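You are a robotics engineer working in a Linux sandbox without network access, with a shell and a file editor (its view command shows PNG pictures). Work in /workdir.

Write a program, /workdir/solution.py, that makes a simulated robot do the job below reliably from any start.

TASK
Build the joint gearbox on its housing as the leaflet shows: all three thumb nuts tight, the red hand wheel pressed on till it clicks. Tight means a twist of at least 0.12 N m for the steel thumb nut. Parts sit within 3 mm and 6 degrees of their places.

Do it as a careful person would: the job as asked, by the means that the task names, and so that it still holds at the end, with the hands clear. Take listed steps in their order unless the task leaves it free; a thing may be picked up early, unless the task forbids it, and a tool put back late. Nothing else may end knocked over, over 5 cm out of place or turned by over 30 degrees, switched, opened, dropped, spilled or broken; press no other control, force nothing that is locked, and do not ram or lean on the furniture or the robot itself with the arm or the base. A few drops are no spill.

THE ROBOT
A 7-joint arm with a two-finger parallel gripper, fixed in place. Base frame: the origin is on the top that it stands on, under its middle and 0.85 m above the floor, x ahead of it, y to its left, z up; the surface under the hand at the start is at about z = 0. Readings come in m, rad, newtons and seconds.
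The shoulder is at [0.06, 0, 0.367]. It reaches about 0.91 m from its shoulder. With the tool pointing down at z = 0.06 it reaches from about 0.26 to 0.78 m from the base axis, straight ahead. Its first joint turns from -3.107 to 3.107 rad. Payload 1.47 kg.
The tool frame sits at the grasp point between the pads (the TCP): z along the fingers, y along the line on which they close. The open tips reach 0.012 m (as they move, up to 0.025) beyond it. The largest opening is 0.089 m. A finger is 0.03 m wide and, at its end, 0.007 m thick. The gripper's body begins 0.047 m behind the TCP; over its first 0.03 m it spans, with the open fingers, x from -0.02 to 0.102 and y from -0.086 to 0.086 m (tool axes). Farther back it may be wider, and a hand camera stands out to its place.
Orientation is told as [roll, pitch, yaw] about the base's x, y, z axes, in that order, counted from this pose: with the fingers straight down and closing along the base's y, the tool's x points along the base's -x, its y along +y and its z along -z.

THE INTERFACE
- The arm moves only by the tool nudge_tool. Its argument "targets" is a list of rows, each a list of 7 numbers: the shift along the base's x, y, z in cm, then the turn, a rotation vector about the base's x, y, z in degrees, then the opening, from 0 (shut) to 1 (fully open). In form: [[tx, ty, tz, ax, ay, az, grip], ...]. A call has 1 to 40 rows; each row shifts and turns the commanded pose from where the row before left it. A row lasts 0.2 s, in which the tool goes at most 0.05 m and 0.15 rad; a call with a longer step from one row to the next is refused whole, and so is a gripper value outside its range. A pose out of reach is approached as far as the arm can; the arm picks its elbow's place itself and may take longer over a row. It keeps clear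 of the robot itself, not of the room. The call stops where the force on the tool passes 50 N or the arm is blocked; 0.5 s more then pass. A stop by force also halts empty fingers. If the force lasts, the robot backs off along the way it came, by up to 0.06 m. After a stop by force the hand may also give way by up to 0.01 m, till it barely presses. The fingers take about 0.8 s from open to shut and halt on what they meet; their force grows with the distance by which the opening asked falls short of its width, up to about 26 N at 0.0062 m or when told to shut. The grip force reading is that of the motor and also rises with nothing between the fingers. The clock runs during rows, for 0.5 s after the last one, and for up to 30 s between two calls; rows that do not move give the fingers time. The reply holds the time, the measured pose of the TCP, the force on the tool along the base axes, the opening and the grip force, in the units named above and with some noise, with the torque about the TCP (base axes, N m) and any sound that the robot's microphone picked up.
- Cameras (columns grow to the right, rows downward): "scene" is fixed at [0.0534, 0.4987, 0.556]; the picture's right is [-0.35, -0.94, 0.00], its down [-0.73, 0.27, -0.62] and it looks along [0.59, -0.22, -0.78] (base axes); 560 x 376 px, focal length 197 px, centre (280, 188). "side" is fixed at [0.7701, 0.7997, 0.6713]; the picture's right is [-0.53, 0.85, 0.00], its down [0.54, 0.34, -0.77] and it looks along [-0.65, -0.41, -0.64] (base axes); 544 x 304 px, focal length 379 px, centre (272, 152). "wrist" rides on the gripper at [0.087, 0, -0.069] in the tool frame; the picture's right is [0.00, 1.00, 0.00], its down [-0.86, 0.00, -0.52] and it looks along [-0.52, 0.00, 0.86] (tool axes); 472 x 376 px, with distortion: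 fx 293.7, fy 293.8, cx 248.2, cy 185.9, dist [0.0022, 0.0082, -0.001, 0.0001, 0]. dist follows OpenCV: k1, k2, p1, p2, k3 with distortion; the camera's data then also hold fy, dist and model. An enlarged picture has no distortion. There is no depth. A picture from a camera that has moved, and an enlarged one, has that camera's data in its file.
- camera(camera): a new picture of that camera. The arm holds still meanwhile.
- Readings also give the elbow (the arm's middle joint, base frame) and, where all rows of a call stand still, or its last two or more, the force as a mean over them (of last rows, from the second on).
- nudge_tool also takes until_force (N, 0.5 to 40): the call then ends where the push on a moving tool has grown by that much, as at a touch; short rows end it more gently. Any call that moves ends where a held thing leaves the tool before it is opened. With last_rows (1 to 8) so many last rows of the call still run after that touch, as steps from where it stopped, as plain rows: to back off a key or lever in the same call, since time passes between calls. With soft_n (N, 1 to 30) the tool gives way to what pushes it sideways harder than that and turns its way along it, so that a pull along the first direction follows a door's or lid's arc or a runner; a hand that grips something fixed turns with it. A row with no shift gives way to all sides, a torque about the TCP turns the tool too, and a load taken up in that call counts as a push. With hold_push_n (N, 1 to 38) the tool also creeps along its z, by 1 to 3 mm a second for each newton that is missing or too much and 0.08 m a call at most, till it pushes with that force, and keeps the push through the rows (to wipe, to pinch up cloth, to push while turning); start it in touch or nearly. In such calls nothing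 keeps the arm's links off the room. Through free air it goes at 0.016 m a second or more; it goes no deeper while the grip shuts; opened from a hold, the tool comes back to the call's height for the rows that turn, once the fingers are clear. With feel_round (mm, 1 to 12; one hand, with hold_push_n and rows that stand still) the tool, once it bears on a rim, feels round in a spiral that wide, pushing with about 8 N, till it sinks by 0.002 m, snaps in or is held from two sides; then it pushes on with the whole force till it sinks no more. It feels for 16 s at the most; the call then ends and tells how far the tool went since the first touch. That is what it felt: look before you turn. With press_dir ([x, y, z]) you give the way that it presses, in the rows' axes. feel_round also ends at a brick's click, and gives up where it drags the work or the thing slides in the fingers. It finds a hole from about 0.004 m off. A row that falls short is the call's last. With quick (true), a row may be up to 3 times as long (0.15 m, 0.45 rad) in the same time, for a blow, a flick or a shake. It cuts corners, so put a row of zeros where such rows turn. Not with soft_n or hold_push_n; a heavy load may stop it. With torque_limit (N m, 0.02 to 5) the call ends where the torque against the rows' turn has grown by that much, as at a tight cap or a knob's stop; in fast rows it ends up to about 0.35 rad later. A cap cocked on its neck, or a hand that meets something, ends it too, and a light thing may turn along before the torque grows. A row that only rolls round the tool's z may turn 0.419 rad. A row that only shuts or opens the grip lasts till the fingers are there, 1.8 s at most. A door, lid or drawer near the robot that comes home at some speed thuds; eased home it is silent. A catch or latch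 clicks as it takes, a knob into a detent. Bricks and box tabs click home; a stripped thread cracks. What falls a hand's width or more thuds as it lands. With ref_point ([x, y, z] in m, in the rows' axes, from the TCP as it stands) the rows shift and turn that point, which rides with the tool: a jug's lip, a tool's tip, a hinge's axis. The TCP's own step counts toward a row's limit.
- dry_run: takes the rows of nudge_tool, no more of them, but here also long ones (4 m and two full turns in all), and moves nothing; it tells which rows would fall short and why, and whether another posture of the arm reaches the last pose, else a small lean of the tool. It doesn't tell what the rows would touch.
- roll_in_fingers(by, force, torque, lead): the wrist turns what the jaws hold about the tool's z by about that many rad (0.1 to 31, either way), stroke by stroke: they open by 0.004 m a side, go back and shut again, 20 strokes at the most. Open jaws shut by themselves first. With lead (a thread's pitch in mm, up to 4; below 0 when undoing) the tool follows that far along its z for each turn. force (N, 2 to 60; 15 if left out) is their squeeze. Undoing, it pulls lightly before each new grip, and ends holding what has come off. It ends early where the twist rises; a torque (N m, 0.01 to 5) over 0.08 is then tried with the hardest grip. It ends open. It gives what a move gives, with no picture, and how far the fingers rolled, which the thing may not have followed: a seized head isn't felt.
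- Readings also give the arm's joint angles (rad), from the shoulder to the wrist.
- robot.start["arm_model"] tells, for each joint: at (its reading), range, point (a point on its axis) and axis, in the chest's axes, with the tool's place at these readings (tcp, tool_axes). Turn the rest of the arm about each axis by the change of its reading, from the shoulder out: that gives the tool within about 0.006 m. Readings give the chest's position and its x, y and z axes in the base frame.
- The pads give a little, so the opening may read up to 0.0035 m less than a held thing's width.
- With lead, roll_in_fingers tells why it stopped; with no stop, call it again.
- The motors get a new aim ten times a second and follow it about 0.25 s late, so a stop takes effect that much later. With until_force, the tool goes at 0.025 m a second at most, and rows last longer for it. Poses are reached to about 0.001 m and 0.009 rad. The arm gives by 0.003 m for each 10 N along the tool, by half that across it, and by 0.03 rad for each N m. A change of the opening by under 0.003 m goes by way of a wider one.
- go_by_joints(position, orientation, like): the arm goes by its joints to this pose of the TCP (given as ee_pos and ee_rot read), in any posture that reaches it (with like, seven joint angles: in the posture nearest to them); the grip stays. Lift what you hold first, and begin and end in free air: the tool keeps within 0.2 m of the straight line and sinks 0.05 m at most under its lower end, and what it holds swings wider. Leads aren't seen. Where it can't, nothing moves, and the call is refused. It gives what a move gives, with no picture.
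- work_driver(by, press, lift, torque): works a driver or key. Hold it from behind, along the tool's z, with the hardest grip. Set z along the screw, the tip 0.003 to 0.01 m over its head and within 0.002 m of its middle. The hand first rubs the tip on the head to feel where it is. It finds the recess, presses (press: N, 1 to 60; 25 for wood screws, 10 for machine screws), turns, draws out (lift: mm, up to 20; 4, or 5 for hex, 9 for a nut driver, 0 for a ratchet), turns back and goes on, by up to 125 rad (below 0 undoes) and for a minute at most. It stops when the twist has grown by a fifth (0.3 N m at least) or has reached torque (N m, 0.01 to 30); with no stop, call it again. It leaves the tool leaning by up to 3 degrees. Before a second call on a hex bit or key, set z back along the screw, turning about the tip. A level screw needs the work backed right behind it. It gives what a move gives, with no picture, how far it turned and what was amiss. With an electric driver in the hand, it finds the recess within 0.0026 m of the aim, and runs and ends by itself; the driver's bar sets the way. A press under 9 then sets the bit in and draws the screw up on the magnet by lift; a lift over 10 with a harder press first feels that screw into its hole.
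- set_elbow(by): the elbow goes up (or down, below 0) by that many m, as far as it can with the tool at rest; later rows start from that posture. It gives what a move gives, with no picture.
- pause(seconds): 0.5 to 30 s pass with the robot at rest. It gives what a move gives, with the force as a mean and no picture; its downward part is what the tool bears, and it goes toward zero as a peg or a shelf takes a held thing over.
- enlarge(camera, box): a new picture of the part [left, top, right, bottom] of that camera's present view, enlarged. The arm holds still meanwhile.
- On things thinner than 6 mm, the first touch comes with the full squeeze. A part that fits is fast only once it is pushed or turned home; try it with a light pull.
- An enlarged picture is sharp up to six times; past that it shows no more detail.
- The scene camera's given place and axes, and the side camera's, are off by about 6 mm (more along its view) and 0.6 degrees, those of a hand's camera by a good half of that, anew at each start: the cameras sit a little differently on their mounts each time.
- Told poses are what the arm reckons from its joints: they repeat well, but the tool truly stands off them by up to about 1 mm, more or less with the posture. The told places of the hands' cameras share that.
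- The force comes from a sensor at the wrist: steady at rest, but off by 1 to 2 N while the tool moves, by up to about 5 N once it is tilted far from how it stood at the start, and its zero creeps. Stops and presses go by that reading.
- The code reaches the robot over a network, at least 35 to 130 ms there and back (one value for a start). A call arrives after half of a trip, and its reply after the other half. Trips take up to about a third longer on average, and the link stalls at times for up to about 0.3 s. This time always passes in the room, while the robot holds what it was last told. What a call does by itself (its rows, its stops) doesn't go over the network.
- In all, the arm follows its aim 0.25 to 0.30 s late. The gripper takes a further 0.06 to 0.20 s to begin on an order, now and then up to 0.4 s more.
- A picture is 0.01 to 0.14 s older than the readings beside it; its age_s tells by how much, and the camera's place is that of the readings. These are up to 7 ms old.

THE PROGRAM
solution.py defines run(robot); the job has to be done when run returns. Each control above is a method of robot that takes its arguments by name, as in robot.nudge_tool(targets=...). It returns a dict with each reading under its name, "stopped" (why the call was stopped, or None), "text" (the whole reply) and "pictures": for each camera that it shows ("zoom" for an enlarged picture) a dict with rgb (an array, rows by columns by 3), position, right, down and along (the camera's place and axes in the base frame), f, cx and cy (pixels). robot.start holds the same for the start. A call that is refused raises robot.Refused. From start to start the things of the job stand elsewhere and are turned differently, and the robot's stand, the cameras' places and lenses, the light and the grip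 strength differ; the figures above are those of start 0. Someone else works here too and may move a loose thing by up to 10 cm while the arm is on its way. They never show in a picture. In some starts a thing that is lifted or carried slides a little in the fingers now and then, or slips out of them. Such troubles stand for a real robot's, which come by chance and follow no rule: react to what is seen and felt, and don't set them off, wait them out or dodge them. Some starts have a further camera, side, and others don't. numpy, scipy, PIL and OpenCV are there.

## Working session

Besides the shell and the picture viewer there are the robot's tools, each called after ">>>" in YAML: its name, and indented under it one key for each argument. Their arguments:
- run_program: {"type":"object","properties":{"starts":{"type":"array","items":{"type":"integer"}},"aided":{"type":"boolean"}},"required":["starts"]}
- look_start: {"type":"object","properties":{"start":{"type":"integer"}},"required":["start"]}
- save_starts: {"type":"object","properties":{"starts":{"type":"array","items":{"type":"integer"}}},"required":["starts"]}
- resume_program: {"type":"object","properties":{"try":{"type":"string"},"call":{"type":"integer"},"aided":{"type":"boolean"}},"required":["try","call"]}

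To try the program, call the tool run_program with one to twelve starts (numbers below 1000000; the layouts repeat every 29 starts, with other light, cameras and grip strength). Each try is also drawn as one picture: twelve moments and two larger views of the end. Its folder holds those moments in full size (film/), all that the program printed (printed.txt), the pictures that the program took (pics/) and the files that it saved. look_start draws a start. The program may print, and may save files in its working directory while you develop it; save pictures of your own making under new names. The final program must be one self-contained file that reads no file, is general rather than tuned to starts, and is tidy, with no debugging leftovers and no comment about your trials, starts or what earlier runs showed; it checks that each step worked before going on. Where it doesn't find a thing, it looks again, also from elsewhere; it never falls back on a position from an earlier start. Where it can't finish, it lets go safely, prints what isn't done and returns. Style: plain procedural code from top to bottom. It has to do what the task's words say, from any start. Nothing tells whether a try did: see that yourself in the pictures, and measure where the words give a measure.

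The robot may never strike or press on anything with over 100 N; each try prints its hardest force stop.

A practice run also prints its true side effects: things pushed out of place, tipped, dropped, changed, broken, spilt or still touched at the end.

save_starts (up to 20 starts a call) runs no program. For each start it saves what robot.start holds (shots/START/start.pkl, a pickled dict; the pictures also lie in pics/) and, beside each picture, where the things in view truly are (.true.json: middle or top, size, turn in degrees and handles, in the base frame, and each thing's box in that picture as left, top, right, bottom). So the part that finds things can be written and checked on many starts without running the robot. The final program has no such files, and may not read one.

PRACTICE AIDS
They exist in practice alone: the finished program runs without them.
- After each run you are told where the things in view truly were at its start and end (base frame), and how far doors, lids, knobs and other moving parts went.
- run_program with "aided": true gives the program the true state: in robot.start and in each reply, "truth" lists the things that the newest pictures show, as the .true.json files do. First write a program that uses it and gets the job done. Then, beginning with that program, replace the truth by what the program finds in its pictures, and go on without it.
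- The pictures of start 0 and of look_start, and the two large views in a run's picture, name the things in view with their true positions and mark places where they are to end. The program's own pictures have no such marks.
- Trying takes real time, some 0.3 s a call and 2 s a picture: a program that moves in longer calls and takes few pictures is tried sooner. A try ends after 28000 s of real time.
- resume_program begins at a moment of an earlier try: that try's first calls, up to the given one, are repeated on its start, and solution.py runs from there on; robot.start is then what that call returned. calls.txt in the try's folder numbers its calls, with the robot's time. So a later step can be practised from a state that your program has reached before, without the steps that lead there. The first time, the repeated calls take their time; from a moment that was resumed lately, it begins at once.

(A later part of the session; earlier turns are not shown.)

```bash
cd /workdir && cat dev/g_look.py dev/h_map.py dev/i_find.py
```

```text
# ---------------------------------------------------------------- taking pictures

def hand_view(picture):
    view = as_view(picture, arm["correction"])
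    view.update(tool=arm["tool"], width=arm["width"])
    return view


def lens_pixels(points):
    """Where points fall in the hand camera's present picture, and their depths."""
    return project({**arm["lens"], "camera": arm["tool"] @ arm["mount"] @ arm["correction"]}, points)


def enlarged(corner, times):
    """The enlarged view of the part of the hand camera's picture that begins at a corner."""
    size = np.array(arm["lens"]["rgb"].shape[1::-1])
    corner = np.clip(corner, 0, size - size / times)
    box = np.r_[corner, np.minimum(corner + size / times, size)]
    return hand_view(arm["robot"].enlarge(camera="wrist", box=box.tolist())["pictures"]["zoom"])


def close_up(point, span):
    """A view of so many metres round a point."""
    size = np.array(arm["lens"]["rgb"].shape[1::-1])
    pixel, depth = lens_pixels(point)
    times = np.clip(size[1] * depth / (span * arm["lens"]["f"]), 1.02, 6)
    return enlarged(pixel - size / times / 2, times)


def sharp_view(points, times=3):
    """The hand camera's whole view, filled with enlarged pictures where it shows any of the points."""
    view = hand_view(arm["robot"].camera(camera="wrist")["pictures"]["wrist"])
    size = np.array(view["rgb"].shape[1::-1])
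    pixels = lens_pixels(points)[0]
    pixels = pixels[in_picture(view, pixels)]
    sharp = {**view, "rgb": cv2.resize(view["rgb"], None, fx=times, fy=times, interpolation=cv2.INTER_CUBIC),
             "f": view["f"] * times, "centre": (view["centre"] + 0.5) * times - 0.5, "plain": view}
    tile = size / times - 1
    cells, counts = np.unique((pixels - pixels.min(0)) // tile, axis=0, return_counts=True)
    for cell in cells[counts > 0.12 * counts.max()]:
        part = enlarged(pixels.min(0) + cell * tile, times)
        scale = sharp["f"] / part["f"]
        warp = np.column_stack([np.eye(2) * scale, sharp["centre"] - part["centre"] * scale])
        below = cv2.warpAffine(sharp["rgb"], warp, part["rgb"].shape[1::-1], None, cv2.WARP_INVERSE_MAP,
                               cv2.BORDER_REPLICATE)
        exposure = cv2.blur(below + 1.0, (61, 61)) / cv2.blur(part["rgb"] + 1.0, (61, 61))
        cv2.warpAffine(np.minimum(part["rgb"] * exposure, 255).astype(np.uint8), warp, (size * times).tolist(),
                       sharp["rgb"], cv2.INTER_CUBIC, cv2.BORDER_TRANSPARENT)
    return sharp


def viewpoints(eyes, directions, wrist=None):
    """Takes the hand camera to one eye after the other, looking along the directions, and yields at each."""
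    eyes = np.asarray(eyes)
    shoulder = forward(arm["joints"])[1][0, 0]
    outward = (eyes - shoulder) * [1, 1, 0]
    eyes = eyes - outward + unit(outward) * np.clip(np.linalg.norm(outward, axis=1, keepdims=True), 0.3, 0.68)
    tools = np.array([pose(eye, turn_onto(-Z, direction) @ turn(Z * roll) @ TOOL_DOWN) @ inverse(arm["mount"])
                      for roll in around(24) for eye, direction in zip(eyes, np.broadcast_to(directions, eyes.shape))])
    joints, good = postures(tools)
    good &= (room(joints) > 0.008) & (joints[:, 3] < 2.85)
    cost = 100 * ~good + 4 * tools[:, 2, 2] + 0.1 * np.abs(joints - arm["joints"]).sum(1)
    if wrist is not None:
        cost += 10 * np.abs(joints[:, 6] - wrist)
    roll = cost.reshape(24, -1).sum(1).argmin()
    for k in roll * len(eyes) + np.arange(len(eyes)):
        if good[k] and travel(tools[k], joints[k]):
            glide(arm["aim"])
            yield


def finger_edges(width):
    """The edges of the fingers that the hand camera sees against the background, in the tool frame."""
    tip, edges = fingertip(width) / MM - 0.15 * (width - 0.02) / 0.07, []
    for side in (-1, 1):
        pad, back = side * width / 2 / MM, side * (width / 2 / MM + 6.89)
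        edges += [line([9, pad, tip - 0.89], [-9, pad, tip - 0.89], 14),
                  line([-14.3, pad, tip - 8], [-14.3, pad, tip - 34], 14),
                  line([16.07, back, tip - 6], [16.07, back, tip - 15], 12),
                  line([14.5, pad + side * 2.8, tip - 0.31], [14.5, pad + side * 5.2, tip - 0.31], 8)]
    return np.vstack(edges) * [MM, MM, MM, 1, 1, 1]


def calibrate_camera():
    """Finds how the hand camera truly sits on its mount, from where it sees the fingers. Tells how well they fit."""
    arm["correction"], views = np.eye(4), []
    for opening in np.array([0.25, 0.6, 1]) * FULL_OPENING:
        arm["opening"] = opening
        glide(arm["aim"], rest=4)
        for side in (-1, 1):
            view = close_up(apply(arm["tool"], [0, side * (opening / 2 + 2 * MM), fingertip(opening) - 11 * MM]), 0.05)
            views.append({**view, "camera": arm["mount"]})

    def edges_of(_, view):
        return finger_edges(view["width"])

    tries = [fit(edges_of, pose(shift * MM), views, np.array([2.5, 1.5, 1]) * MM, [5 * MM] * 3 + [0.1 * DEG] * 3)
             for shift in grid([-3, 0, 3], [-3, 0, 3], [-5, 0, 5]).reshape(-1, 3) @ arm["mount"][:3, :3].T]
    fingers, score = fit(edges_of, max(tries, key=lambda entry: entry[1])[0], views,
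                         np.array([1, 0.6, 0.4, 0.3, 0.3]) * MM, [5 * MM] * 3 + [1 * DEG] * 3)
    arm["correction"] = inverse(arm["mount"]) @ inverse(fingers) @ arm["mount"]
    return score


# ---------------------------------------------------------------- mapping the other things

def shows(view, points, border=3):
    """Which points lie in a hand camera's view, and are not behind the fingers, the board or the robot's stand."""
    eye = view["camera"][:3, 3]
    return (in_picture(view, project(view, points)[0], border) & ~behind_boxes(STAND_BOXES, np.eye(4), points, eye)
            & ~behind_boxes(BOARD_BOXES[:1] - 3 * MM * Z, world["board"], points, eye)
            & ~behind_boxes(hand_boxes(view["width"]), view["tool"], points, eye))


def solid_points(view, others):
    """Where the edges in a view lie in space, by finding the patch round each of them again in the other views."""
    def tones(of):
        return cv2.GaussianBlur(np.sqrt(of["rgb"].astype(np.float32).mean(2)), (0, 0), 0.6)

    def patches(image, pixels):
        values = sample(image, pixels.reshape(len(pixels), -1, 2)).reshape(pixels.shape[:-1])
        return unit(values - values.mean(-1, keepdims=True))

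    pixels = np.argwhere(cv2.Canny((16 * tones(view)).astype(np.uint8), 25, 50, L2gradient=True))[::2, ::-1]
    pixels = pixels[shows(view, view["camera"][:3, 3] + 0.25 * rays(view, pixels), 5)]
    pixels = pixels[level_under(on_level(view, pixels, 0.03)) == 0]
    if not len(pixels):
        return np.zeros((0, 3))
    offsets = grid(np.arange(-2, 3), np.arange(-2, 3)).reshape(-1, 2) * 1.7
    wanted = patches(tones(view), pixels[:, None] + offsets)
    depths = 1 / np.arange(1.4, 6, 0.024)
    points = view["camera"][:3, 3] + rays(view, pixels)[:, None] * depths[:, None]
    likeness = np.ones(points.shape[:2])
    for other in others:
        image, places = tones(other), project(other, points)[0].astype(np.float32)
        turned = (offsets @ (view["camera"][:3, :2].T @ other["camera"][:3, :2])).astype(np.float32)
        for rows in np.array_split(np.arange(len(pixels)), 1 + len(pixels) // 200):
            found = np.einsum("pdk,pk->pd", patches(image, places[rows, :, None] + turned), wanted[rows])
            likeness[rows] = np.minimum(likeness[rows], found * in_picture(other, places[rows], 4))
    best = likeness.argmax(1)
    rival = np.where(np.abs(np.arange(len(depths)) - best[:, None]) > 3, likeness, 0).max(1)
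    sure = (likeness.max(1) > 0.85) & (1 - likeness.max(1) < 0.5 * (1 - rival))
    return points[sure, best[sure]]


def solid_cloud(triples):
    """The points on which different views agree."""
    clouds = [solid_points(view, [other for other in views if other is not view])
              for views in triples if len(views) == 3 for view in views]
    points = np.vstack(clouds)
    votes = sum(cKDTree(cloud).query(points, distance_upper_bound=4 * MM)[0] < 1 for cloud in clouds if len(cloud))
    points = points[votes >= 3]
    return points[cKDTree(points).query_ball_point(points, 15 * MM, return_length=True) >= 15]


def other_things(above):
    """The solid points over a height that belong neither to the board and the parts nor to the robot."""
    points = world["cloud"][world["cloud"][:, 2] > above]
    points = points[np.minimum(gap_to_boxes(STAND_BOXES, points), gap_to_rounds(STAND_ROUNDS, points)) > 0.02]
    points = points[gap_to_boxes(BOARD_BOXES[:1], apply(inverse(world["board"]), points) * [1, 1, 0]) > 12 * MM]
    for part in world["parts"]:
        points = points[gap_to_part(part, points) > np.where(points[:, 2] < 0.04, 8 * MM, 4 * MM)]
    return points


def build_map():
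    """Works out how far each cell round the board is from the other things, which count as solid down to the table."""
    points = world["cloud"] = other_things(0.018)
    points = points[cKDTree(points).query_ball_point(points, 0.02, return_length=True) >= 20]
    cells = np.unique(np.round((apply(inverse(world["board"]), points) - MAP_CORNER) / MAP_CELL), axis=0)
    ends = cells[cKDTree(cells).query_pairs(0.05 / MAP_CELL, output_type="ndarray")[::7]]
    cells = np.round(np.vstack([cells, *np.linspace(ends[:, 0], ends[:, 1], 6)[1:-1]])).astype(int)
    cells = cells[((cells[:, :2] >= 0) & (cells[:, :2] < MAP_CELLS[:2])).all(1)]
    tops = np.full(MAP_CELLS[:2], -1)
    np.maximum.at(tops, tuple(cells[:, :2].T), cells[:, 2])
    beside = np.stack([cv2.distanceTransform((tops < level).astype(np.uint8), cv2.DIST_L2, 5)
                       for level in range(MAP_CELLS[2])]).clip(0, 99)
    free = beside.copy()
    for up in range(1, 28):
        free[up:] = np.minimum(free[up:], np.sqrt(beside[:-up] ** 2 + up ** 2))
    world["map"], world["free"] = world["board"], np.moveaxis(free, 0, 2) * MAP_CELL - MM


# ---------------------------------------------------------------- finding the parts

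def height_of(kind):
    return SHAPES[kind]["rounds"][:, 4].max()


def radius_of(kind):
    return SHAPES[kind]["rounds"][:, 2].max()


def middle_of(part):
    return apply(part["pose"], Z * height_of(part["kind"]) / 2)


def edges_for(kind, covers=()):
    """The function that tells which edges of a kind of thing show in a view, past the parts that may cover it."""
    def edges_of(frame, view):
        eye = view["camera"][:3, 3]
        edges = outline(SHAPES[kind], apply(inverse(frame), eye))
        for part in covers:
            local = inverse(part["pose"])
            edges = edges[~behind_rounds(solid_of(part["kind"]), apply(local @ frame, edges[:, :3]), apply(local, eye))]
        return edges[shows(view, apply(frame, edges[:, :3]))]
    return edges_of


def cut_out(view, kind, place):
    """The piece of a view round a part, at half a millimetre a pixel, with the pixels that have the part's colour."""
    pixel, depth = project(view, place)
    scale = depth / (0.5 * MM * view["f"])
    half = int((2.4 * radius_of(kind) + height_of(kind) + 0.02) / MM)
    rgb = cv2.GaussianBlur(view["rgb"], (0, 0), 0.4 / scale) if scale < 0.7 else view["rgb"]
    rgb = cv2.warpAffine(rgb, np.column_stack([np.eye(2) * scale, half - pixel * scale]), (2 * half, 2 * half), None,
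                         cv2.INTER_CUBIC, cv2.BORDER_REPLICATE)
    piece = {"rgb": rgb, "centre": (view["centre"] - pixel) * scale + half, "f": view["f"] * scale,
             "camera": view["camera"], "tool": view["tool"], "width": view["width"]}
    piece["match"] = cv2.morphologyEx(colour_match(piece, kind, 0.5 * MM), cv2.MORPH_CLOSE, np.ones((5, 5)))
    pixels = grid(np.arange(2 * half), np.arange(2 * half))[..., ::-1]
    piece["hidden"] = (level_under(on_level(piece, pixels, BOARD_TOP)) > place[2]) * (1 - piece["match"])
    return piece


def colour_match(view, kind, pixel):
    """For each pixel, of so many metres, how much it looks like a kind of part (0 to 1)."""
    colours = cv2.GaussianBlur(log_colours(view["rgb"]), (0, 0), 0.6)
    red, yellow = np.moveaxis(-np.diff(colours - world["wood"]) + WOOD_TINT, 2, 0).astype(np.float32)
    light = colours.mean(2)
    if kind in ("shaft", "wheel"):
        terms = [(red - yellow - 0.25) / 0.2, (red - 0.3) / 0.15]
    elif kind == "disc":
        terms = [(-0.2 - red - yellow) / 0.3]
    elif kind == "flange":
        terms = [(yellow - 2 * np.abs(red) - 0.2) / 0.3]
    elif kind == "roller":
        terms = [(yellow - 0.4) / 0.2, (0.7 - red) / 0.2]
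    elif kind == "ring":
        terms = [(0.35 - np.abs(red) - np.abs(yellow)) / 0.15, (light - 4.2) / 0.4]
    elif kind == "nut":
        size = int(0.03 / pixel) | 1
        lit = cv2.morphologyEx(light, cv2.MORPH_CLOSE, np.ones((size, size), np.uint8))
        dark = cv2.erode(cv2.blur(light, (size // 3, size // 3)), np.ones((size, size), np.uint8))
        terms = [(lit - light - 0.3) / 0.3, ((lit - light) / np.maximum(lit - dark, 0.1) - 0.5) / 0.15,
                 (0.75 - np.abs(red) - np.abs(yellow)) / 0.2]
    else:
        terms = [np.sqrt(np.abs(cv2.cornerMinEigenVal(light, 11))) / 0.1,
                 (0.65 - cv2.dilate(np.abs(red) + np.abs(yellow), np.ones((3, 3)))) / 0.2]
    return np.clip(np.min(terms, 0), 0, 1).astype(np.float32)


def likely_places(kind, views, places, seen):
    """The places of a grid where all views show a blob of a part's colour and size, the likeliest first."""
    votes = np.zeros(seen.shape[1:])
    for view, visible in zip(views, seen):
        pixel = view["camera"][2, 3] / view["f"]
        match, spread = colour_match(view, kind, pixel), 0.6 * radius_of(kind) / pixel
        away = np.linalg.norm(grid(*[np.arange(-int(3 * spread), int(3 * spread) + 1)] * 2), axis=-1) / spread
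        blob = np.abs(away - 1.35) < 0.3 if kind == "ring" else np.exp(-away ** 2 / 2)
        blobs = cv2.filter2D(match, -1, blob / blob.sum() - (away < 3) / (away < 3).sum())
        votes += visible * sample(blobs, project(view, places.reshape(len(places), -1, 3))[0]).reshape(votes.shape)
    votes *= (seen.sum(0) >= 2) / (seen.sum(0) + 0.5)
    peaks = (votes == ndimage.maximum_filter(votes, (5, 5, 9))) & (votes > 0.04)
    return places[peaks][np.argsort(-votes[peaks])]


def edge_field(view):
    """The directions of a view's edges, as vectors of twice their angle, smeared over a few pixels."""
    down, right = np.gradient(np.sqrt(cv2.GaussianBlur(view["rgb"].astype(np.float32), (0, 0), 0.8) + 4), axis=(0, 1))
    field = np.stack([(right ** 2 - down ** 2).sum(2), (2 * right * down).sum(2)], -1)
    return cv2.GaussianBlur(field / ((right ** 2 + down ** 2).sum(2, keepdims=True) + 0.15), (0, 0), 1.8)


def silhouette(view, kind, frame):
    mask = np.zeros(view["rgb"].shape[:2], np.float32)
    for x, y, radius, *ends in SHAPES[kind]["rounds"]:
        rims = np.vstack([radius * radial(around(20)) + [x, y, z] for z in ends])
        cv2.fillConvexPoly(mask, cv2.convexHull((16 * project(view, apply(frame, rims))[0]).astype(np.int32)), 1, shift=4)
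    return mask


def colour_overlap(kind, frame, views):
    """How well a part's silhouettes and the patches of its colour cover each other (0 to 1)."""
    shares = []
    for view in views:
        mask = silhouette(view, kind, frame) * (1 - view["hidden"])
        near = view["match"] * cv2.dilate(mask, np.ones((15, 15)))
        shares.append((near * mask).sum() / (np.maximum(near, mask).sum() + 1))
    return float(np.mean(shares))


def seal_shows(frame, views):
    """How much of a bearing's seal shows darker than the races on both sides of it (0 to 1)."""
    shares, weights = [], []
    for view in views:
        eye = apply(inverse(frame), view["camera"][:3, 3])
        rings = np.array([radius * radial(around(24)) + Z * 12 * (eye[2] > 0) for radius in (11.1, 13.2, 15.2)]) * MM
        inner, seal, outer = sample(log_colours(view["rgb"]).mean(2), project(view, apply(frame, rings))[0])
        shares.append(np.clip((np.minimum(inner, outer) - seal) / 0.15, 0, 1).mean())
        weights.append(unit(eye)[2] ** 2)
    return np.dot(shares, weights) / (np.sum(weights) + 0.03)


def rough_poses(kind, place, views, turns):
    """For each turn of a part, the pose near a place that suits the views best; the best of them first."""
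    steps = np.arange(-6.5, 6.6, 1.3) * MM if kind in ("roller", "nut") else np.arange(-12, 12.1, 1.5) * MM
    sight = np.mean([unit(view["camera"][:3, 3] - place) for view in views], 0)
    fields, edges_of, rims, ranked = [edge_field(view) for view in views], edges_for(kind), rim_points(kind), []
    for axes in turns:
        frame = pose(place, axes) @ pose(-Z * height_of(kind) / 2)
        lowest = apply(frame, rims)[:, 2].min()
        shifts = grid(steps, steps, np.array([0, BOARD_TOP, max(lowest, 0)]) - lowest).reshape(-1, 3)
        shifts = shifts @ [X, Y, sight / sight[2]]
        edges, colour, count = np.zeros(len(shifts)), np.zeros(len(shifts)), 1
        for view, field in zip(views, fields):
            _, pixels, normals, _ = edge_pixels(view, frame, edges_of(frame, view))
            moved = project(view, place + shifts)[0] - project(view, place)[0]
            if len(pixels):
                doubled = np.column_stack([normals[:, 0] ** 2 - normals[:, 1] ** 2, 2 * normals.prod(1)])
                edges += (sample(field, pixels + moved[:, None]) * doubled).sum(2).clip(0).sum(1)
                count += len(pixels)
            if kind not in GREY:
                mask = silhouette(view, kind, frame)
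                shared = cv2.matchTemplate(np.pad(view["match"] + 0.4 * view["hidden"], 40), mask, cv2.TM_CCORR)
                colour += 2 * sample(shared, moved[None] + 40)[0] / (mask.sum() + view["match"].sum() + 1)
        scores = edges / count + colour / len(views)
        ranked.append((scores.max(), shifted(frame, shifts[scores.argmax()])))
    return [frame for _, frame in sorted(ranked, key=lambda entry: -entry[0])]


def best_spin(kind, frame, views, slack):
    """Fits a part at several turns about its axis and keeps the best."""
    spins = np.arange(8) * REPEATS[kind] / 8 if kind in REPEATS else [0]
    return max((fit(edges_for(kind), frame @ spun(spin), views, np.array([2.5, 1.5, 1, 0.7]) * MM, slack,
                    frame[:3, :3], Z * height_of(kind) / 2) for spin in spins), key=lambda entry: entry[1])


def level_under(point):
    return BOARD_TOP * (np.abs(apply(inverse(world["board"]), point)[..., :2]) < BOARD_HALF).all(-1)


def identify(kind, place, views):
    """The pose of a part near a place and how well it fits; a part that all but stands level is taken to do so."""
    views = [cut_out(view, kind, place) for view in views if shows(view, place[None], 20)[0]][:6]
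    if len(views) < 2:
        return np.eye(4), 0.0

    def rated(frame, score):
        rims = apply(frame, rim_points(kind))
        gap = min([gap_to_ground(rims).min()] + [gap_to_part(other, rims).min() for other in world["fixed"] + world["parts"]])
        if kind != "ring":
            score = (score + (seal_shows(frame, views) if kind == "bearing" else colour_overlap(kind, frame, views))) / 2
        return frame, score - 25 * max(0, abs(gap) - 2.5 * MM)

    half, loose = Z * height_of(kind) / 2, [0.01] * 3 + [0.5] * 3
    spins = turn(np.outer(around(4 if kind == "shaft" else 1), Z))
    frame, score = rated(*best_spin(kind, rough_poses(kind, place, views, spins)[0], views, LEVEL))
    if 0.15 < score < 0.78 or kind in FLAT:
        most = 30 if kind in FLAT else 90 if kind in TWO_FACED else 180
        roughs = []
        for tilt in np.arange(15, most + 1, 15) * DEG:
            turns = [turn(side * tilt) @ spin for side in radial(around(1 + int(22 * np.sin(tilt)))) for spin in spins]
            roughs += rough_poses(kind, place, views, turns)[:2]
        fits = [rated(*fit(edges_for(kind), rough, views, np.array([2.5, 2, 1.5, 1]) * MM, loose, pivot=half))
                for rough in roughs]
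        leaning, rival = rated(*best_spin(kind, max(fits, key=lambda entry: entry[1])[0], views, loose))
        if rival > score + 0.02 and angle_between(leaning[:3, 2], Z) > (3 if kind in FLAT else 8) * DEG:
            frame, score = leaning, rival
    if kind in TWO_FACED and frame[2, 2] < 0:
        frame = frame @ pose(2 * half, turn(X * np.pi))
    return frame, score


def spot_parts(views, places, wanted):
    """Adds to the known parts those that the views show among a grid of places, up to the wanted counts."""
    plain = [view["plain"] for view in views]
    seen = np.array([shows(view, places[:, :, 3].reshape(-1, 3)).reshape(*places.shape[:2], 1) for view in plain])
    seen = seen & (np.abs(apply(inverse(world["board"]), places)[..., :2]).max(-1) > FLOOR_RADIUS)
    for kind, count in wanted.items():
        found = []
        spots = likely_places(kind, plain, places, seen) if count else np.zeros((0, 3))
        tall = other_things(max(2 * radius_of(kind), height_of(kind)) + 12 * MM)
        spots = spots[cKDTree(tall[:, :2]).query(spots[:, :2])[0] > 6 * MM]
        for part in world["parts"]:
            spots = spots[gap_to_part(part, spots) > 3 * MM]
        for place in spots[:count + (14 if kind == "bearing" else 1 if kind in FLAT else 4)]:
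            frame, score = identify(kind, place, views)
            found.append({"kind": kind, "pose": frame, "score": score, "built": False})
            found[-1].update(place=place, rank=len(found))  # DEV
            if sum(part["score"] > 0.72 for part in found) >= count:
                break
        world.setdefault("tried", []).extend(found)  # DEV
        for part in sorted(found, key=lambda entry: -entry["score"]):
            apart = all(gap_to_part(other, middle_of(part)[None])[0] > 3 * MM for other in world["parts"])
            if count and apart and part["score"] > 0.4:
                world["parts"].append(part)
                count -= 1


def fit_board(views):
    """Sets the exact poses of the board and of the housing, whose x points to the stud on the plate's axis."""
    corners = np.column_stack([np.array([(1, 1), (-1, 1), (-1, -1), (1, -1)]) * BOARD_HALF, [BOARD_TOP] * 4])
    sides = np.vstack([line(a, b, 60) for a, b in zip(corners, np.roll(corners, 1, 0))])
    board = fit(lambda frame, view: sides[shows(view, apply(frame, sides[:, :3]))], world["board"],
                [view["plain"] for view in views], np.array([25, 18, 12, 8, 5, 3, 2]) * MM,
                [0.03, 0.03, 1e-6, 1e-6, 1e-6, 0.1])[0]
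    wood = apply(board, grid(np.linspace(-0.11, 0.11, 20), np.linspace(-0.3, 0.3, 50), [BOARD_TOP]).reshape(-1, 3))
    wood = np.vstack([log_colours(sample(view["rgb"], project(view, wood[None])[0]))[0, shows(view, wood)]
                      for view in views])
    world["wood"] = np.median(wood - wood.mean(1, keepdims=True), 0)
    middle = apply(board, Z * FLOOR_TOP)
    views = [cut_out(view, "housing", middle) for view in views if shows(view, middle[None], 40)[0]]
    fits = [fit(edges_for("housing"), board @ pose(Z * FLOOR_TOP) @ spun(quarter), views,
                np.array([4, 2, 1, 1]) * MM, [5 * MM, 5 * MM, 1e-6, 1e-6, 1e-6, 1e-3]) for quarter in around(4)]
    best = int(np.argmax([score for _, score in fits]))
    world["board"], world["housing"] = board @ spun(around(4)[best]), fits[best][0]
    world["fixed"] = [{"kind": "housing", "pose": world["housing"]}, {"kind": "pegs", "pose": world["board"]}]
    return fits[best][1]
```

```bash
cd /workdir && cat dev/j_plan.py dev/k_survey.py
```

```text
# ---------------------------------------------------------------- planning how to take and place a part

def crowding(gap):
    """The cost of a gap round the hand: nothing from 4 mm on, and endless where the hand would touch."""
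    return np.where(gap < 0.3 * MM, np.inf, 4 * np.clip(1 - gap / (4 * MM), 0, 1) ** 2)


def way_in(tools):
    """The directions from which tool poses are approached: between the fingers' own direction and the vertical."""
    up = Z - tools[..., :3, 2]
    return unit(up - tools[..., :3, 1] * (up * tools[..., :3, 1]).sum(-1, keepdims=True))


def pose_costs(tools, backs, opening, part):
    """What speaks against each tool pose and the straight way back from it, and the posture at the end of that way."""
    costs, joints = np.zeros(len(tools)), np.zeros((len(tools), 7))
    for share in (0, 0.25, 0.6, 1):
        live = np.flatnonzero(costs < np.inf)
        if not len(live):
            break
        moved = tools[live]
        moved[:, :3, 3] += share * np.broadcast_to(backs, (len(tools), 3))[live]
        costs[live] = np.maximum(costs[live], crowding(gaps(carried(hand_balls(opening), moved), part).min(1)))
        live, moved = live[costs[live] < np.inf], moved[costs[live] < np.inf]
        if share in (0, 1) and len(live):
            found, good = postures(moved)
            good &= (found[:, 3] < 2.85) & (forearm_room(found) > 0)
            good &= (share == 0) | (np.abs(found - joints[live]).max(1) < 0.7)
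            strain = (np.abs(found[:, 6]) - 2.3).clip(0) + 2 * (0.4 - np.abs(found[:, 5])).clip(0)
            costs[live] += np.where(good, strain, np.inf)
            joints[live] = found
    return costs, joints


@lru_cache(None)
def holds_of(kind):
    """The ways to hold a kind of part: the tool's pose in the part's frame, the width, the tool's lean and a cost."""
    holds = []
    for offset, width, bottom, top in SHAPES[kind]["grips"]:
        full = min(top - bottom, 12 * MM)
        side = np.linspace([0, offset, bottom], [0, offset, top], 81)
        fingers = hand_balls(width + PLAY)
        for lean, aside, depth in grid(LEANS, np.array([0, -6, 6, -11, 11]) * MM, np.array([2, 3.5, 6]) * MM).reshape(-1, 3):
            tool = pose([0, offset, top - full / 2], turn(Y * lean) @ TOOL_DOWN) @ pose([-aside, 0, depth - fingertip(width)])
            on_pad = apply(inverse(tool), side)
            contact = (top - bottom) * np.mean((np.abs(on_pad[:, 0]) < 14.5 * MM) & (on_pad[:, 2] < fingertip(width) - MM))
            clear = (gap_to_rounds(solid_of(kind), apply(tool, fingers[:, :3])) - fingers[:, 3]).min()
            if contact > 0.5 * full and clear > MM:
                cost = 3 * max(0, 1 - contact / full) + 30 * abs(aside) + 2 * (width > 0.06)
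                holds.append({"tool": tool, "width": width, "lean": abs(lean), "aside": aside, "cost": cost})
    return holds


def ways_to_take(part, holds):
    """The ways in which the holds can be taken where a part lies, the best first."""
    frame, ways = part["pose"], []
    level = world["board"][:3, 1] if abs(frame[2, 2]) > 0.99 else np.cross(Z, frame[:3, 2])
    level = level @ frame[:3, :3]
    spins = np.array([spun(angle) for angle in np.arctan2(-level[0], level[1]) + around(24)])
    for hold in holds:
        for tool in frame @ spins @ hold["tool"]:
            slant = angle_between(tool[:3, 2], -Z)
            if slant < 76 * DEG and abs(tool[2, 1]) < 0.45:
                ways.append({**hold, "tool": tool, "hold": inverse(tool) @ frame, "like": id(hold),
                             "cost": hold["cost"] + 0.6 * slant + 3 * abs(tool[2, 1])})
    for width in {way["width"] for way in ways}:
        alike = [way for way in ways if way["width"] == width]
        for first in range(0, len(alike), 300):
            tools = np.array([way["tool"] for way in alike[first:first + 300]])
            for way, cost, joints in zip(alike[first:], *pose_costs(tools, HOVER * way_in(tools), width + PLAY, part)):
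                way.update(cost=way["cost"] + cost + 0.03 * np.abs(joints - arm["joints"]).sum(), joints=joints)
    return sorted((way for way in ways if way["cost"] < np.inf), key=lambda way: way["cost"])


def best_goal(part, hold, width, goals, rise, start):
    """The goal that a part held in this way is best brought to: its cost, its pose, and the posture above it."""
    tools = goals @ inverse(hold)
    costs, joints = pose_costs(tools, Z * rise, width + PLAY, part)
    costs += 0.03 * np.abs(joints - start).sum(1)
    return costs.min(), goals[costs.argmin()], joints[costs.argmin()]


def best_way(part, ways, goals, rise):
    """The best of the ways to take a part that lets it reach one of the goals, or None."""
    best, tried = (np.inf, None), set()
    for way in ways if len(goals) else []:
        slant = angle_between((goals[0] @ inverse(way["hold"]))[:3, 2], -Z)
        cost = way["cost"] + 0.6 * slant + 0.5 * slant ** 2
        if cost < best[0] and slant < 76 * DEG and way["like"] not in tried:
            if len(goals) >= 12:
                tried.add(way["like"])
            cost += best_goal(part, way["hold"], way["width"], goals, rise, way["joints"])[0]
            best = min(best, (cost, {**way, "cost": cost, "goals": goals}), key=lambda entry: entry[0])
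    return best[1]


def free_places(part, tilt):
    """Poses in which a part, tilted by so much, rests on open ground within easy reach."""
    kind = part["kind"]
    spots = apply(world["board"], grid(np.arange(-0.24, 0.241, 0.01), np.arange(-0.3, 0.301, 0.01), [0]).reshape(-1, 3))
    spots[:, 2] = level_under(spots)
    size = max(radius_of(kind), np.sin(tilt) * height_of(kind) / 2)
    reach = np.linalg.norm((spots - forward(arm["joints"])[1][0, 0])[:, :2], axis=1)
    rounds = np.array([radius * radial(around(24)) for radius in np.linspace(0, size + 0.045, 16)])
    blocked = gaps(np.pad(spots[:, None, None] + rounds + Z * 4 * MM, ((0, 0),) * 3 + ((0, 1),)), part) < 3.9 * MM
    open_radius = np.cumprod(~blocked.any(2), 1).mean(1) * (size + 0.045)
    level = (level_under(spots[:, None] + (size + 0.015) * radial(around(8))) == spots[:, 2:]).all(1)
    merit = np.where(level & (open_radius > size + 0.012), open_radius - 0.2 * (np.abs(reach - 0.45) - 0.08).clip(0), -np.inf)
    merit -= 0.01 * np.linalg.norm(spots - part["pose"][:3, 3], axis=1)
    lying = pose(axes=turn_onto(part["pose"][:3, 2], turn(unit(np.cross(Z, part["pose"][:3, 2]) + 1e-9 * X) * tilt) @ Z)
                 @ part["pose"][:3, :3]) @ pose(-Z * height_of(kind) / 2)
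    lying = shifted(lying, -Z * apply(lying, rim_points(kind))[:, 2].min())
    goals = []
    while len(goals) < 5 * 12 and merit.max() > -np.inf:
        spot = spots[merit.argmax()]
        goals += [pose(spot) @ spun(angle) @ lying for angle in around(12)]
        merit[np.linalg.norm(spots - spot, axis=1) < 0.07] = -np.inf
    return np.array(goals)


def plan_move(part, seats, rise):
    """How to take a part: straight to its seat if that can be done, or else to a place where it is easier to take."""
    holds = holds_of(part["kind"])
    way = best_way(part, ways_to_take(part, [hold for hold in holds if hold["lean"] == hold["aside"] == 0]), seats, rise)
    if part["kind"] != "nut" and (not way or way["cost"] > 2):
        way = best_way(part, ways_to_take(part, [hold for hold in holds if hold["lean"] < 36 * DEG]), seats, rise)
    if way:
        return {**way, "direct": True}
    ways = ways_to_take(part, holds)
    way = best_way(part, ways, free_places(part, 0), HOVER)
    if not way and part["kind"] not in FLAT:
        way = best_way(part, ways, free_places(part, 90 * DEG), HOVER)
    return way and {**way, "direct": False}


# ---------------------------------------------------------------- looking round

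def true_up_camera():
    """Trims the camera's tilt till the housing shows in the same place however the wrist is rolled."""
    middle, rates, places = apply(world["board"], Z * FLOOR_TOP), [], []
    housing, tips = shifted(world["board"], Z * FLOOR_TOP), pose(Z * 0.01)
    for wrist in (2.2, 0.2, -1.8):
        for _ in viewpoints([middle * [1, 1, 0] + Z * EYE_HEIGHT], -Z, wrist):
            view = close_up(middle, 0.19)
            housing, score = max((fit(edges_for("housing"), housing @ spun(quarter), [view],
                                      np.array([14, 10, 6, 3, 2, 1, 0.7]) * MM, [0.02, 0.02, 1e-6, 1e-6, 1e-6, 0.1])
                                  for quarter in around(4)), key=lambda entry: entry[1])
            log("true up %.2f" % score, housing[:3, 3] * 1e3)  # DEV
            if score > 0.5:
                ray = housing[:3, 3] - apply(arm["tool"], tips[:3, 3])
                moves = np.cross(view["camera"][:3, :2].T, ray)
                rates.append(np.hstack([np.eye(2), -(moves - ray * moves[:, 2:] / ray[2])[:, :2].T]))
                places.append(housing[:2, 3])
    if len(rates) == 3:
        tilt = np.linalg.lstsq(np.vstack(rates), np.concatenate(places), rcond=None)[0][2:]
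        log("tilt", tilt / DEG, "left", (np.vstack(rates) @ np.linalg.lstsq(np.vstack(rates), np.concatenate(places), rcond=None)[0] - np.concatenate(places)) * 1e3)  # DEV
        trim = tips @ pose(axes=turn(arm["mount"][:3, :2] @ tilt)) @ inverse(tips)
        arm["correction"] = inverse(arm["mount"]) @ trim @ arm["mount"] @ arm["correction"]


def survey():
    """Finds the board, the housing, the parts and the things round them. Tells whether the board was found."""
    start = arm["robot"].start
    score, board = max((spot_board(as_view(picture)) for name, picture in start["pictures"].items() if name != "wrist"),
                       key=lambda entry: entry[0])
    if board[:3, 0] @ board[:3, 3] < 0:
        board = board @ spun(np.pi)
    world.update(board=board, map=board, fixed=[], parts=[],
                 free=np.broadcast_to(np.arange(MAP_CELLS[2]) * MAP_CELL - UNSEEN_HEIGHT, (1, 1, MAP_CELLS[2])))
    glide(shifted(arm["tool"], Z * max(0, UNSEEN_HEIGHT + 0.06 - arm["tool"][2, 3])))
    for _ in viewpoints(apply(board, [(0, y, EYE_HEIGHT) for y in (0.2, 0.1, -0.1)]), -Z, 1.8):
        score = calibrate_camera()
        log("calib %.2f" % score, arm["correction"][:3, 3] * 1e3, rotvec_of(arm["correction"][:3, :3]) / DEG)  # DEV
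        if score > 0.85:
            break
    true_up_camera()
    places = apply(board, grid(np.arange(-0.22, 0.22, 3 * MM), np.arange(-0.4, 0.4, 3 * MM), np.arange(5, 51, 5) * MM))
    eyes = [(0.07 * (-1) ** k, y, EYE_HEIGHT) for k, y in enumerate([-0.26, -0.26, -0.14, -0.05, 0.05, 0.14, 0.28, 0.28])]
    views = [sharp_view(places[::6, ::6, 3].reshape(-1, 3)) for _ in viewpoints(apply(board, eyes), -Z)]
    triples = [[view["plain"] for view in views[first:first + 3]] for first in (1, 3, 5)]
    for target in np.array([(-0.25, 0.25, 0.08), (0.05, 0.45, 0.08), (0.3, 0.15, 0.08), (0.3, -0.15, 0.08), (0.05, -0.45, 0.08)]):
        eye = target * [0.1, 0.45, 0] + [0.1 * (target[1] < 0), 0, EYE_HEIGHT + 0.02]
        eyes = eye + 0.06 * radial(around(3)) @ turn_onto(-Z, target - eye).T
        triples.append([hand_view(arm["robot"].camera(camera="wrist")["pictures"]["wrist"])
                        for _ in viewpoints(apply(board, eyes), board[:3, :3] @ unit(target - eye))])
    pickle.dump(dict(board=board, mount=arm["mount"], corr=arm["correction"], sharp=[pack(v) for v in views], out=[[pack(v) for v in t] for t in triples[3:]]), open("survey.pkl", "wb"))  # DEV
    if fit_board(views) < 0.45:
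        return False
    world["cloud"] = solid_cloud(triples)
    spot_parts(views, places, COUNTS)
    build_map()
    np.save("cloud.npy", world["cloud"])  # DEV
    log("found", [(p["kind"], round(float(p["score"]), 2), (middle_of(p) * 1e3).round().astype(int).tolist(), int(angle_between(p["pose"][:3, 2], Z) / DEG)) for p in world["parts"]])  # DEV
    for part in world["parts"]:
        part["pose"] = grounded(part["kind"], part["pose"])
    measure_housing()
    return True


def grounded(kind, frame):
    """A part's pose, set onto the table or the board if it is all but there."""
    lowest = apply(frame, rim_points(kind))[:, 2].min()
    drop = min(np.array([0, *BOARD_BOXES[:, 1, 2]]) - lowest, key=abs)
    return shifted(frame, Z * drop) if abs(drop) < 4 * MM else frame


def measure_housing():
    """Measures the housing from close by, with the hand as it stands when it builds."""
    middle, views = apply(world["housing"], Z * 0.012), []
    outward = np.arctan2(middle[1], middle[0])
    tools = np.array([pose(middle + Z * 0.105, turn(Z * (outward + side)) @ TOOL_DOWN) @ pose(-X * 0.02)
                      for side in np.array([60, 140, 220, 300]) * DEG])
    for tool, joints, good in zip(tools, *postures(tools)):
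        if good and room(joints[None])[0] > 5 * MM and travel(tool, joints):
            glide(arm["aim"])
            views.append(close_up(middle, 0.14))
    housing, score = fit(edges_for("housing"), world["housing"], views, np.array([3, 2, 1, 0.6, 0.4]) * MM, LEVEL)
    log("housing %.2f" % score, len(views), housing[:3, 3] * 1e3, heading(housing) / DEG, "moved", (housing - world["housing"])[:3, 3] * 1e3)  # DEV
    if score > 0.5:
        world["housing"] = world["fixed"][0]["pose"] = shifted(housing, Z * (FLOOR_TOP - housing[2, 3]))


def look_for(kind, place, radius):
    """Looks from several sides for missing parts of a kind round a place. Tells whether any was found."""
    steps = np.arange(-radius, radius, 3 * MM)
    places = grid(steps, steps, np.arange(5, 61, 5) * MM) + place * [1, 1, 0]
    above = np.clip(apply(inverse(world["board"]), place), [-0.2, -0.3, 0], [0.08, 0.3, 0]) + Z * (0.28 + radius)
    eyes = apply(world["board"], above + 0.085 * radial(around(4) + np.pi / 4))
    views = [sharp_view(places[::4, ::4, 3].reshape(-1, 3))
             for _ in viewpoints(eyes, unit(place - apply(world["board"], above)))]
    known = len(world["parts"])
    if len(views) > 1:
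        spot_parts(views, places, {kind: COUNTS[kind] - sum(part["kind"] == kind for part in world["parts"])})
    for part in world["parts"][known:]:
        part["pose"] = grounded(kind, part["pose"])
    log("looked for", kind, place, radius, len(views), [(round(float(p["score"]), 2), (middle_of(p) * 1e3).round(), int(angle_between(p["pose"][:3, 2], Z) / DEG)) for p in world["parts"][known:]])  # DEV
    pickle.dump((kind, place, radius, [pack(v) for v in views]), open("look%04d.pkl" % arm["robot"].n, "wb"))  # DEV
    return len(world["parts"]) > known


def forget(part):
    world["parts"] = [other for other in world["parts"] if other is not part]


def find_again(part):
    """Replaces a part that is not as it was thought to be by what can be found of it."""
    forget(part)
    return look_for(part["kind"], middle_of(part), 0.13)
```

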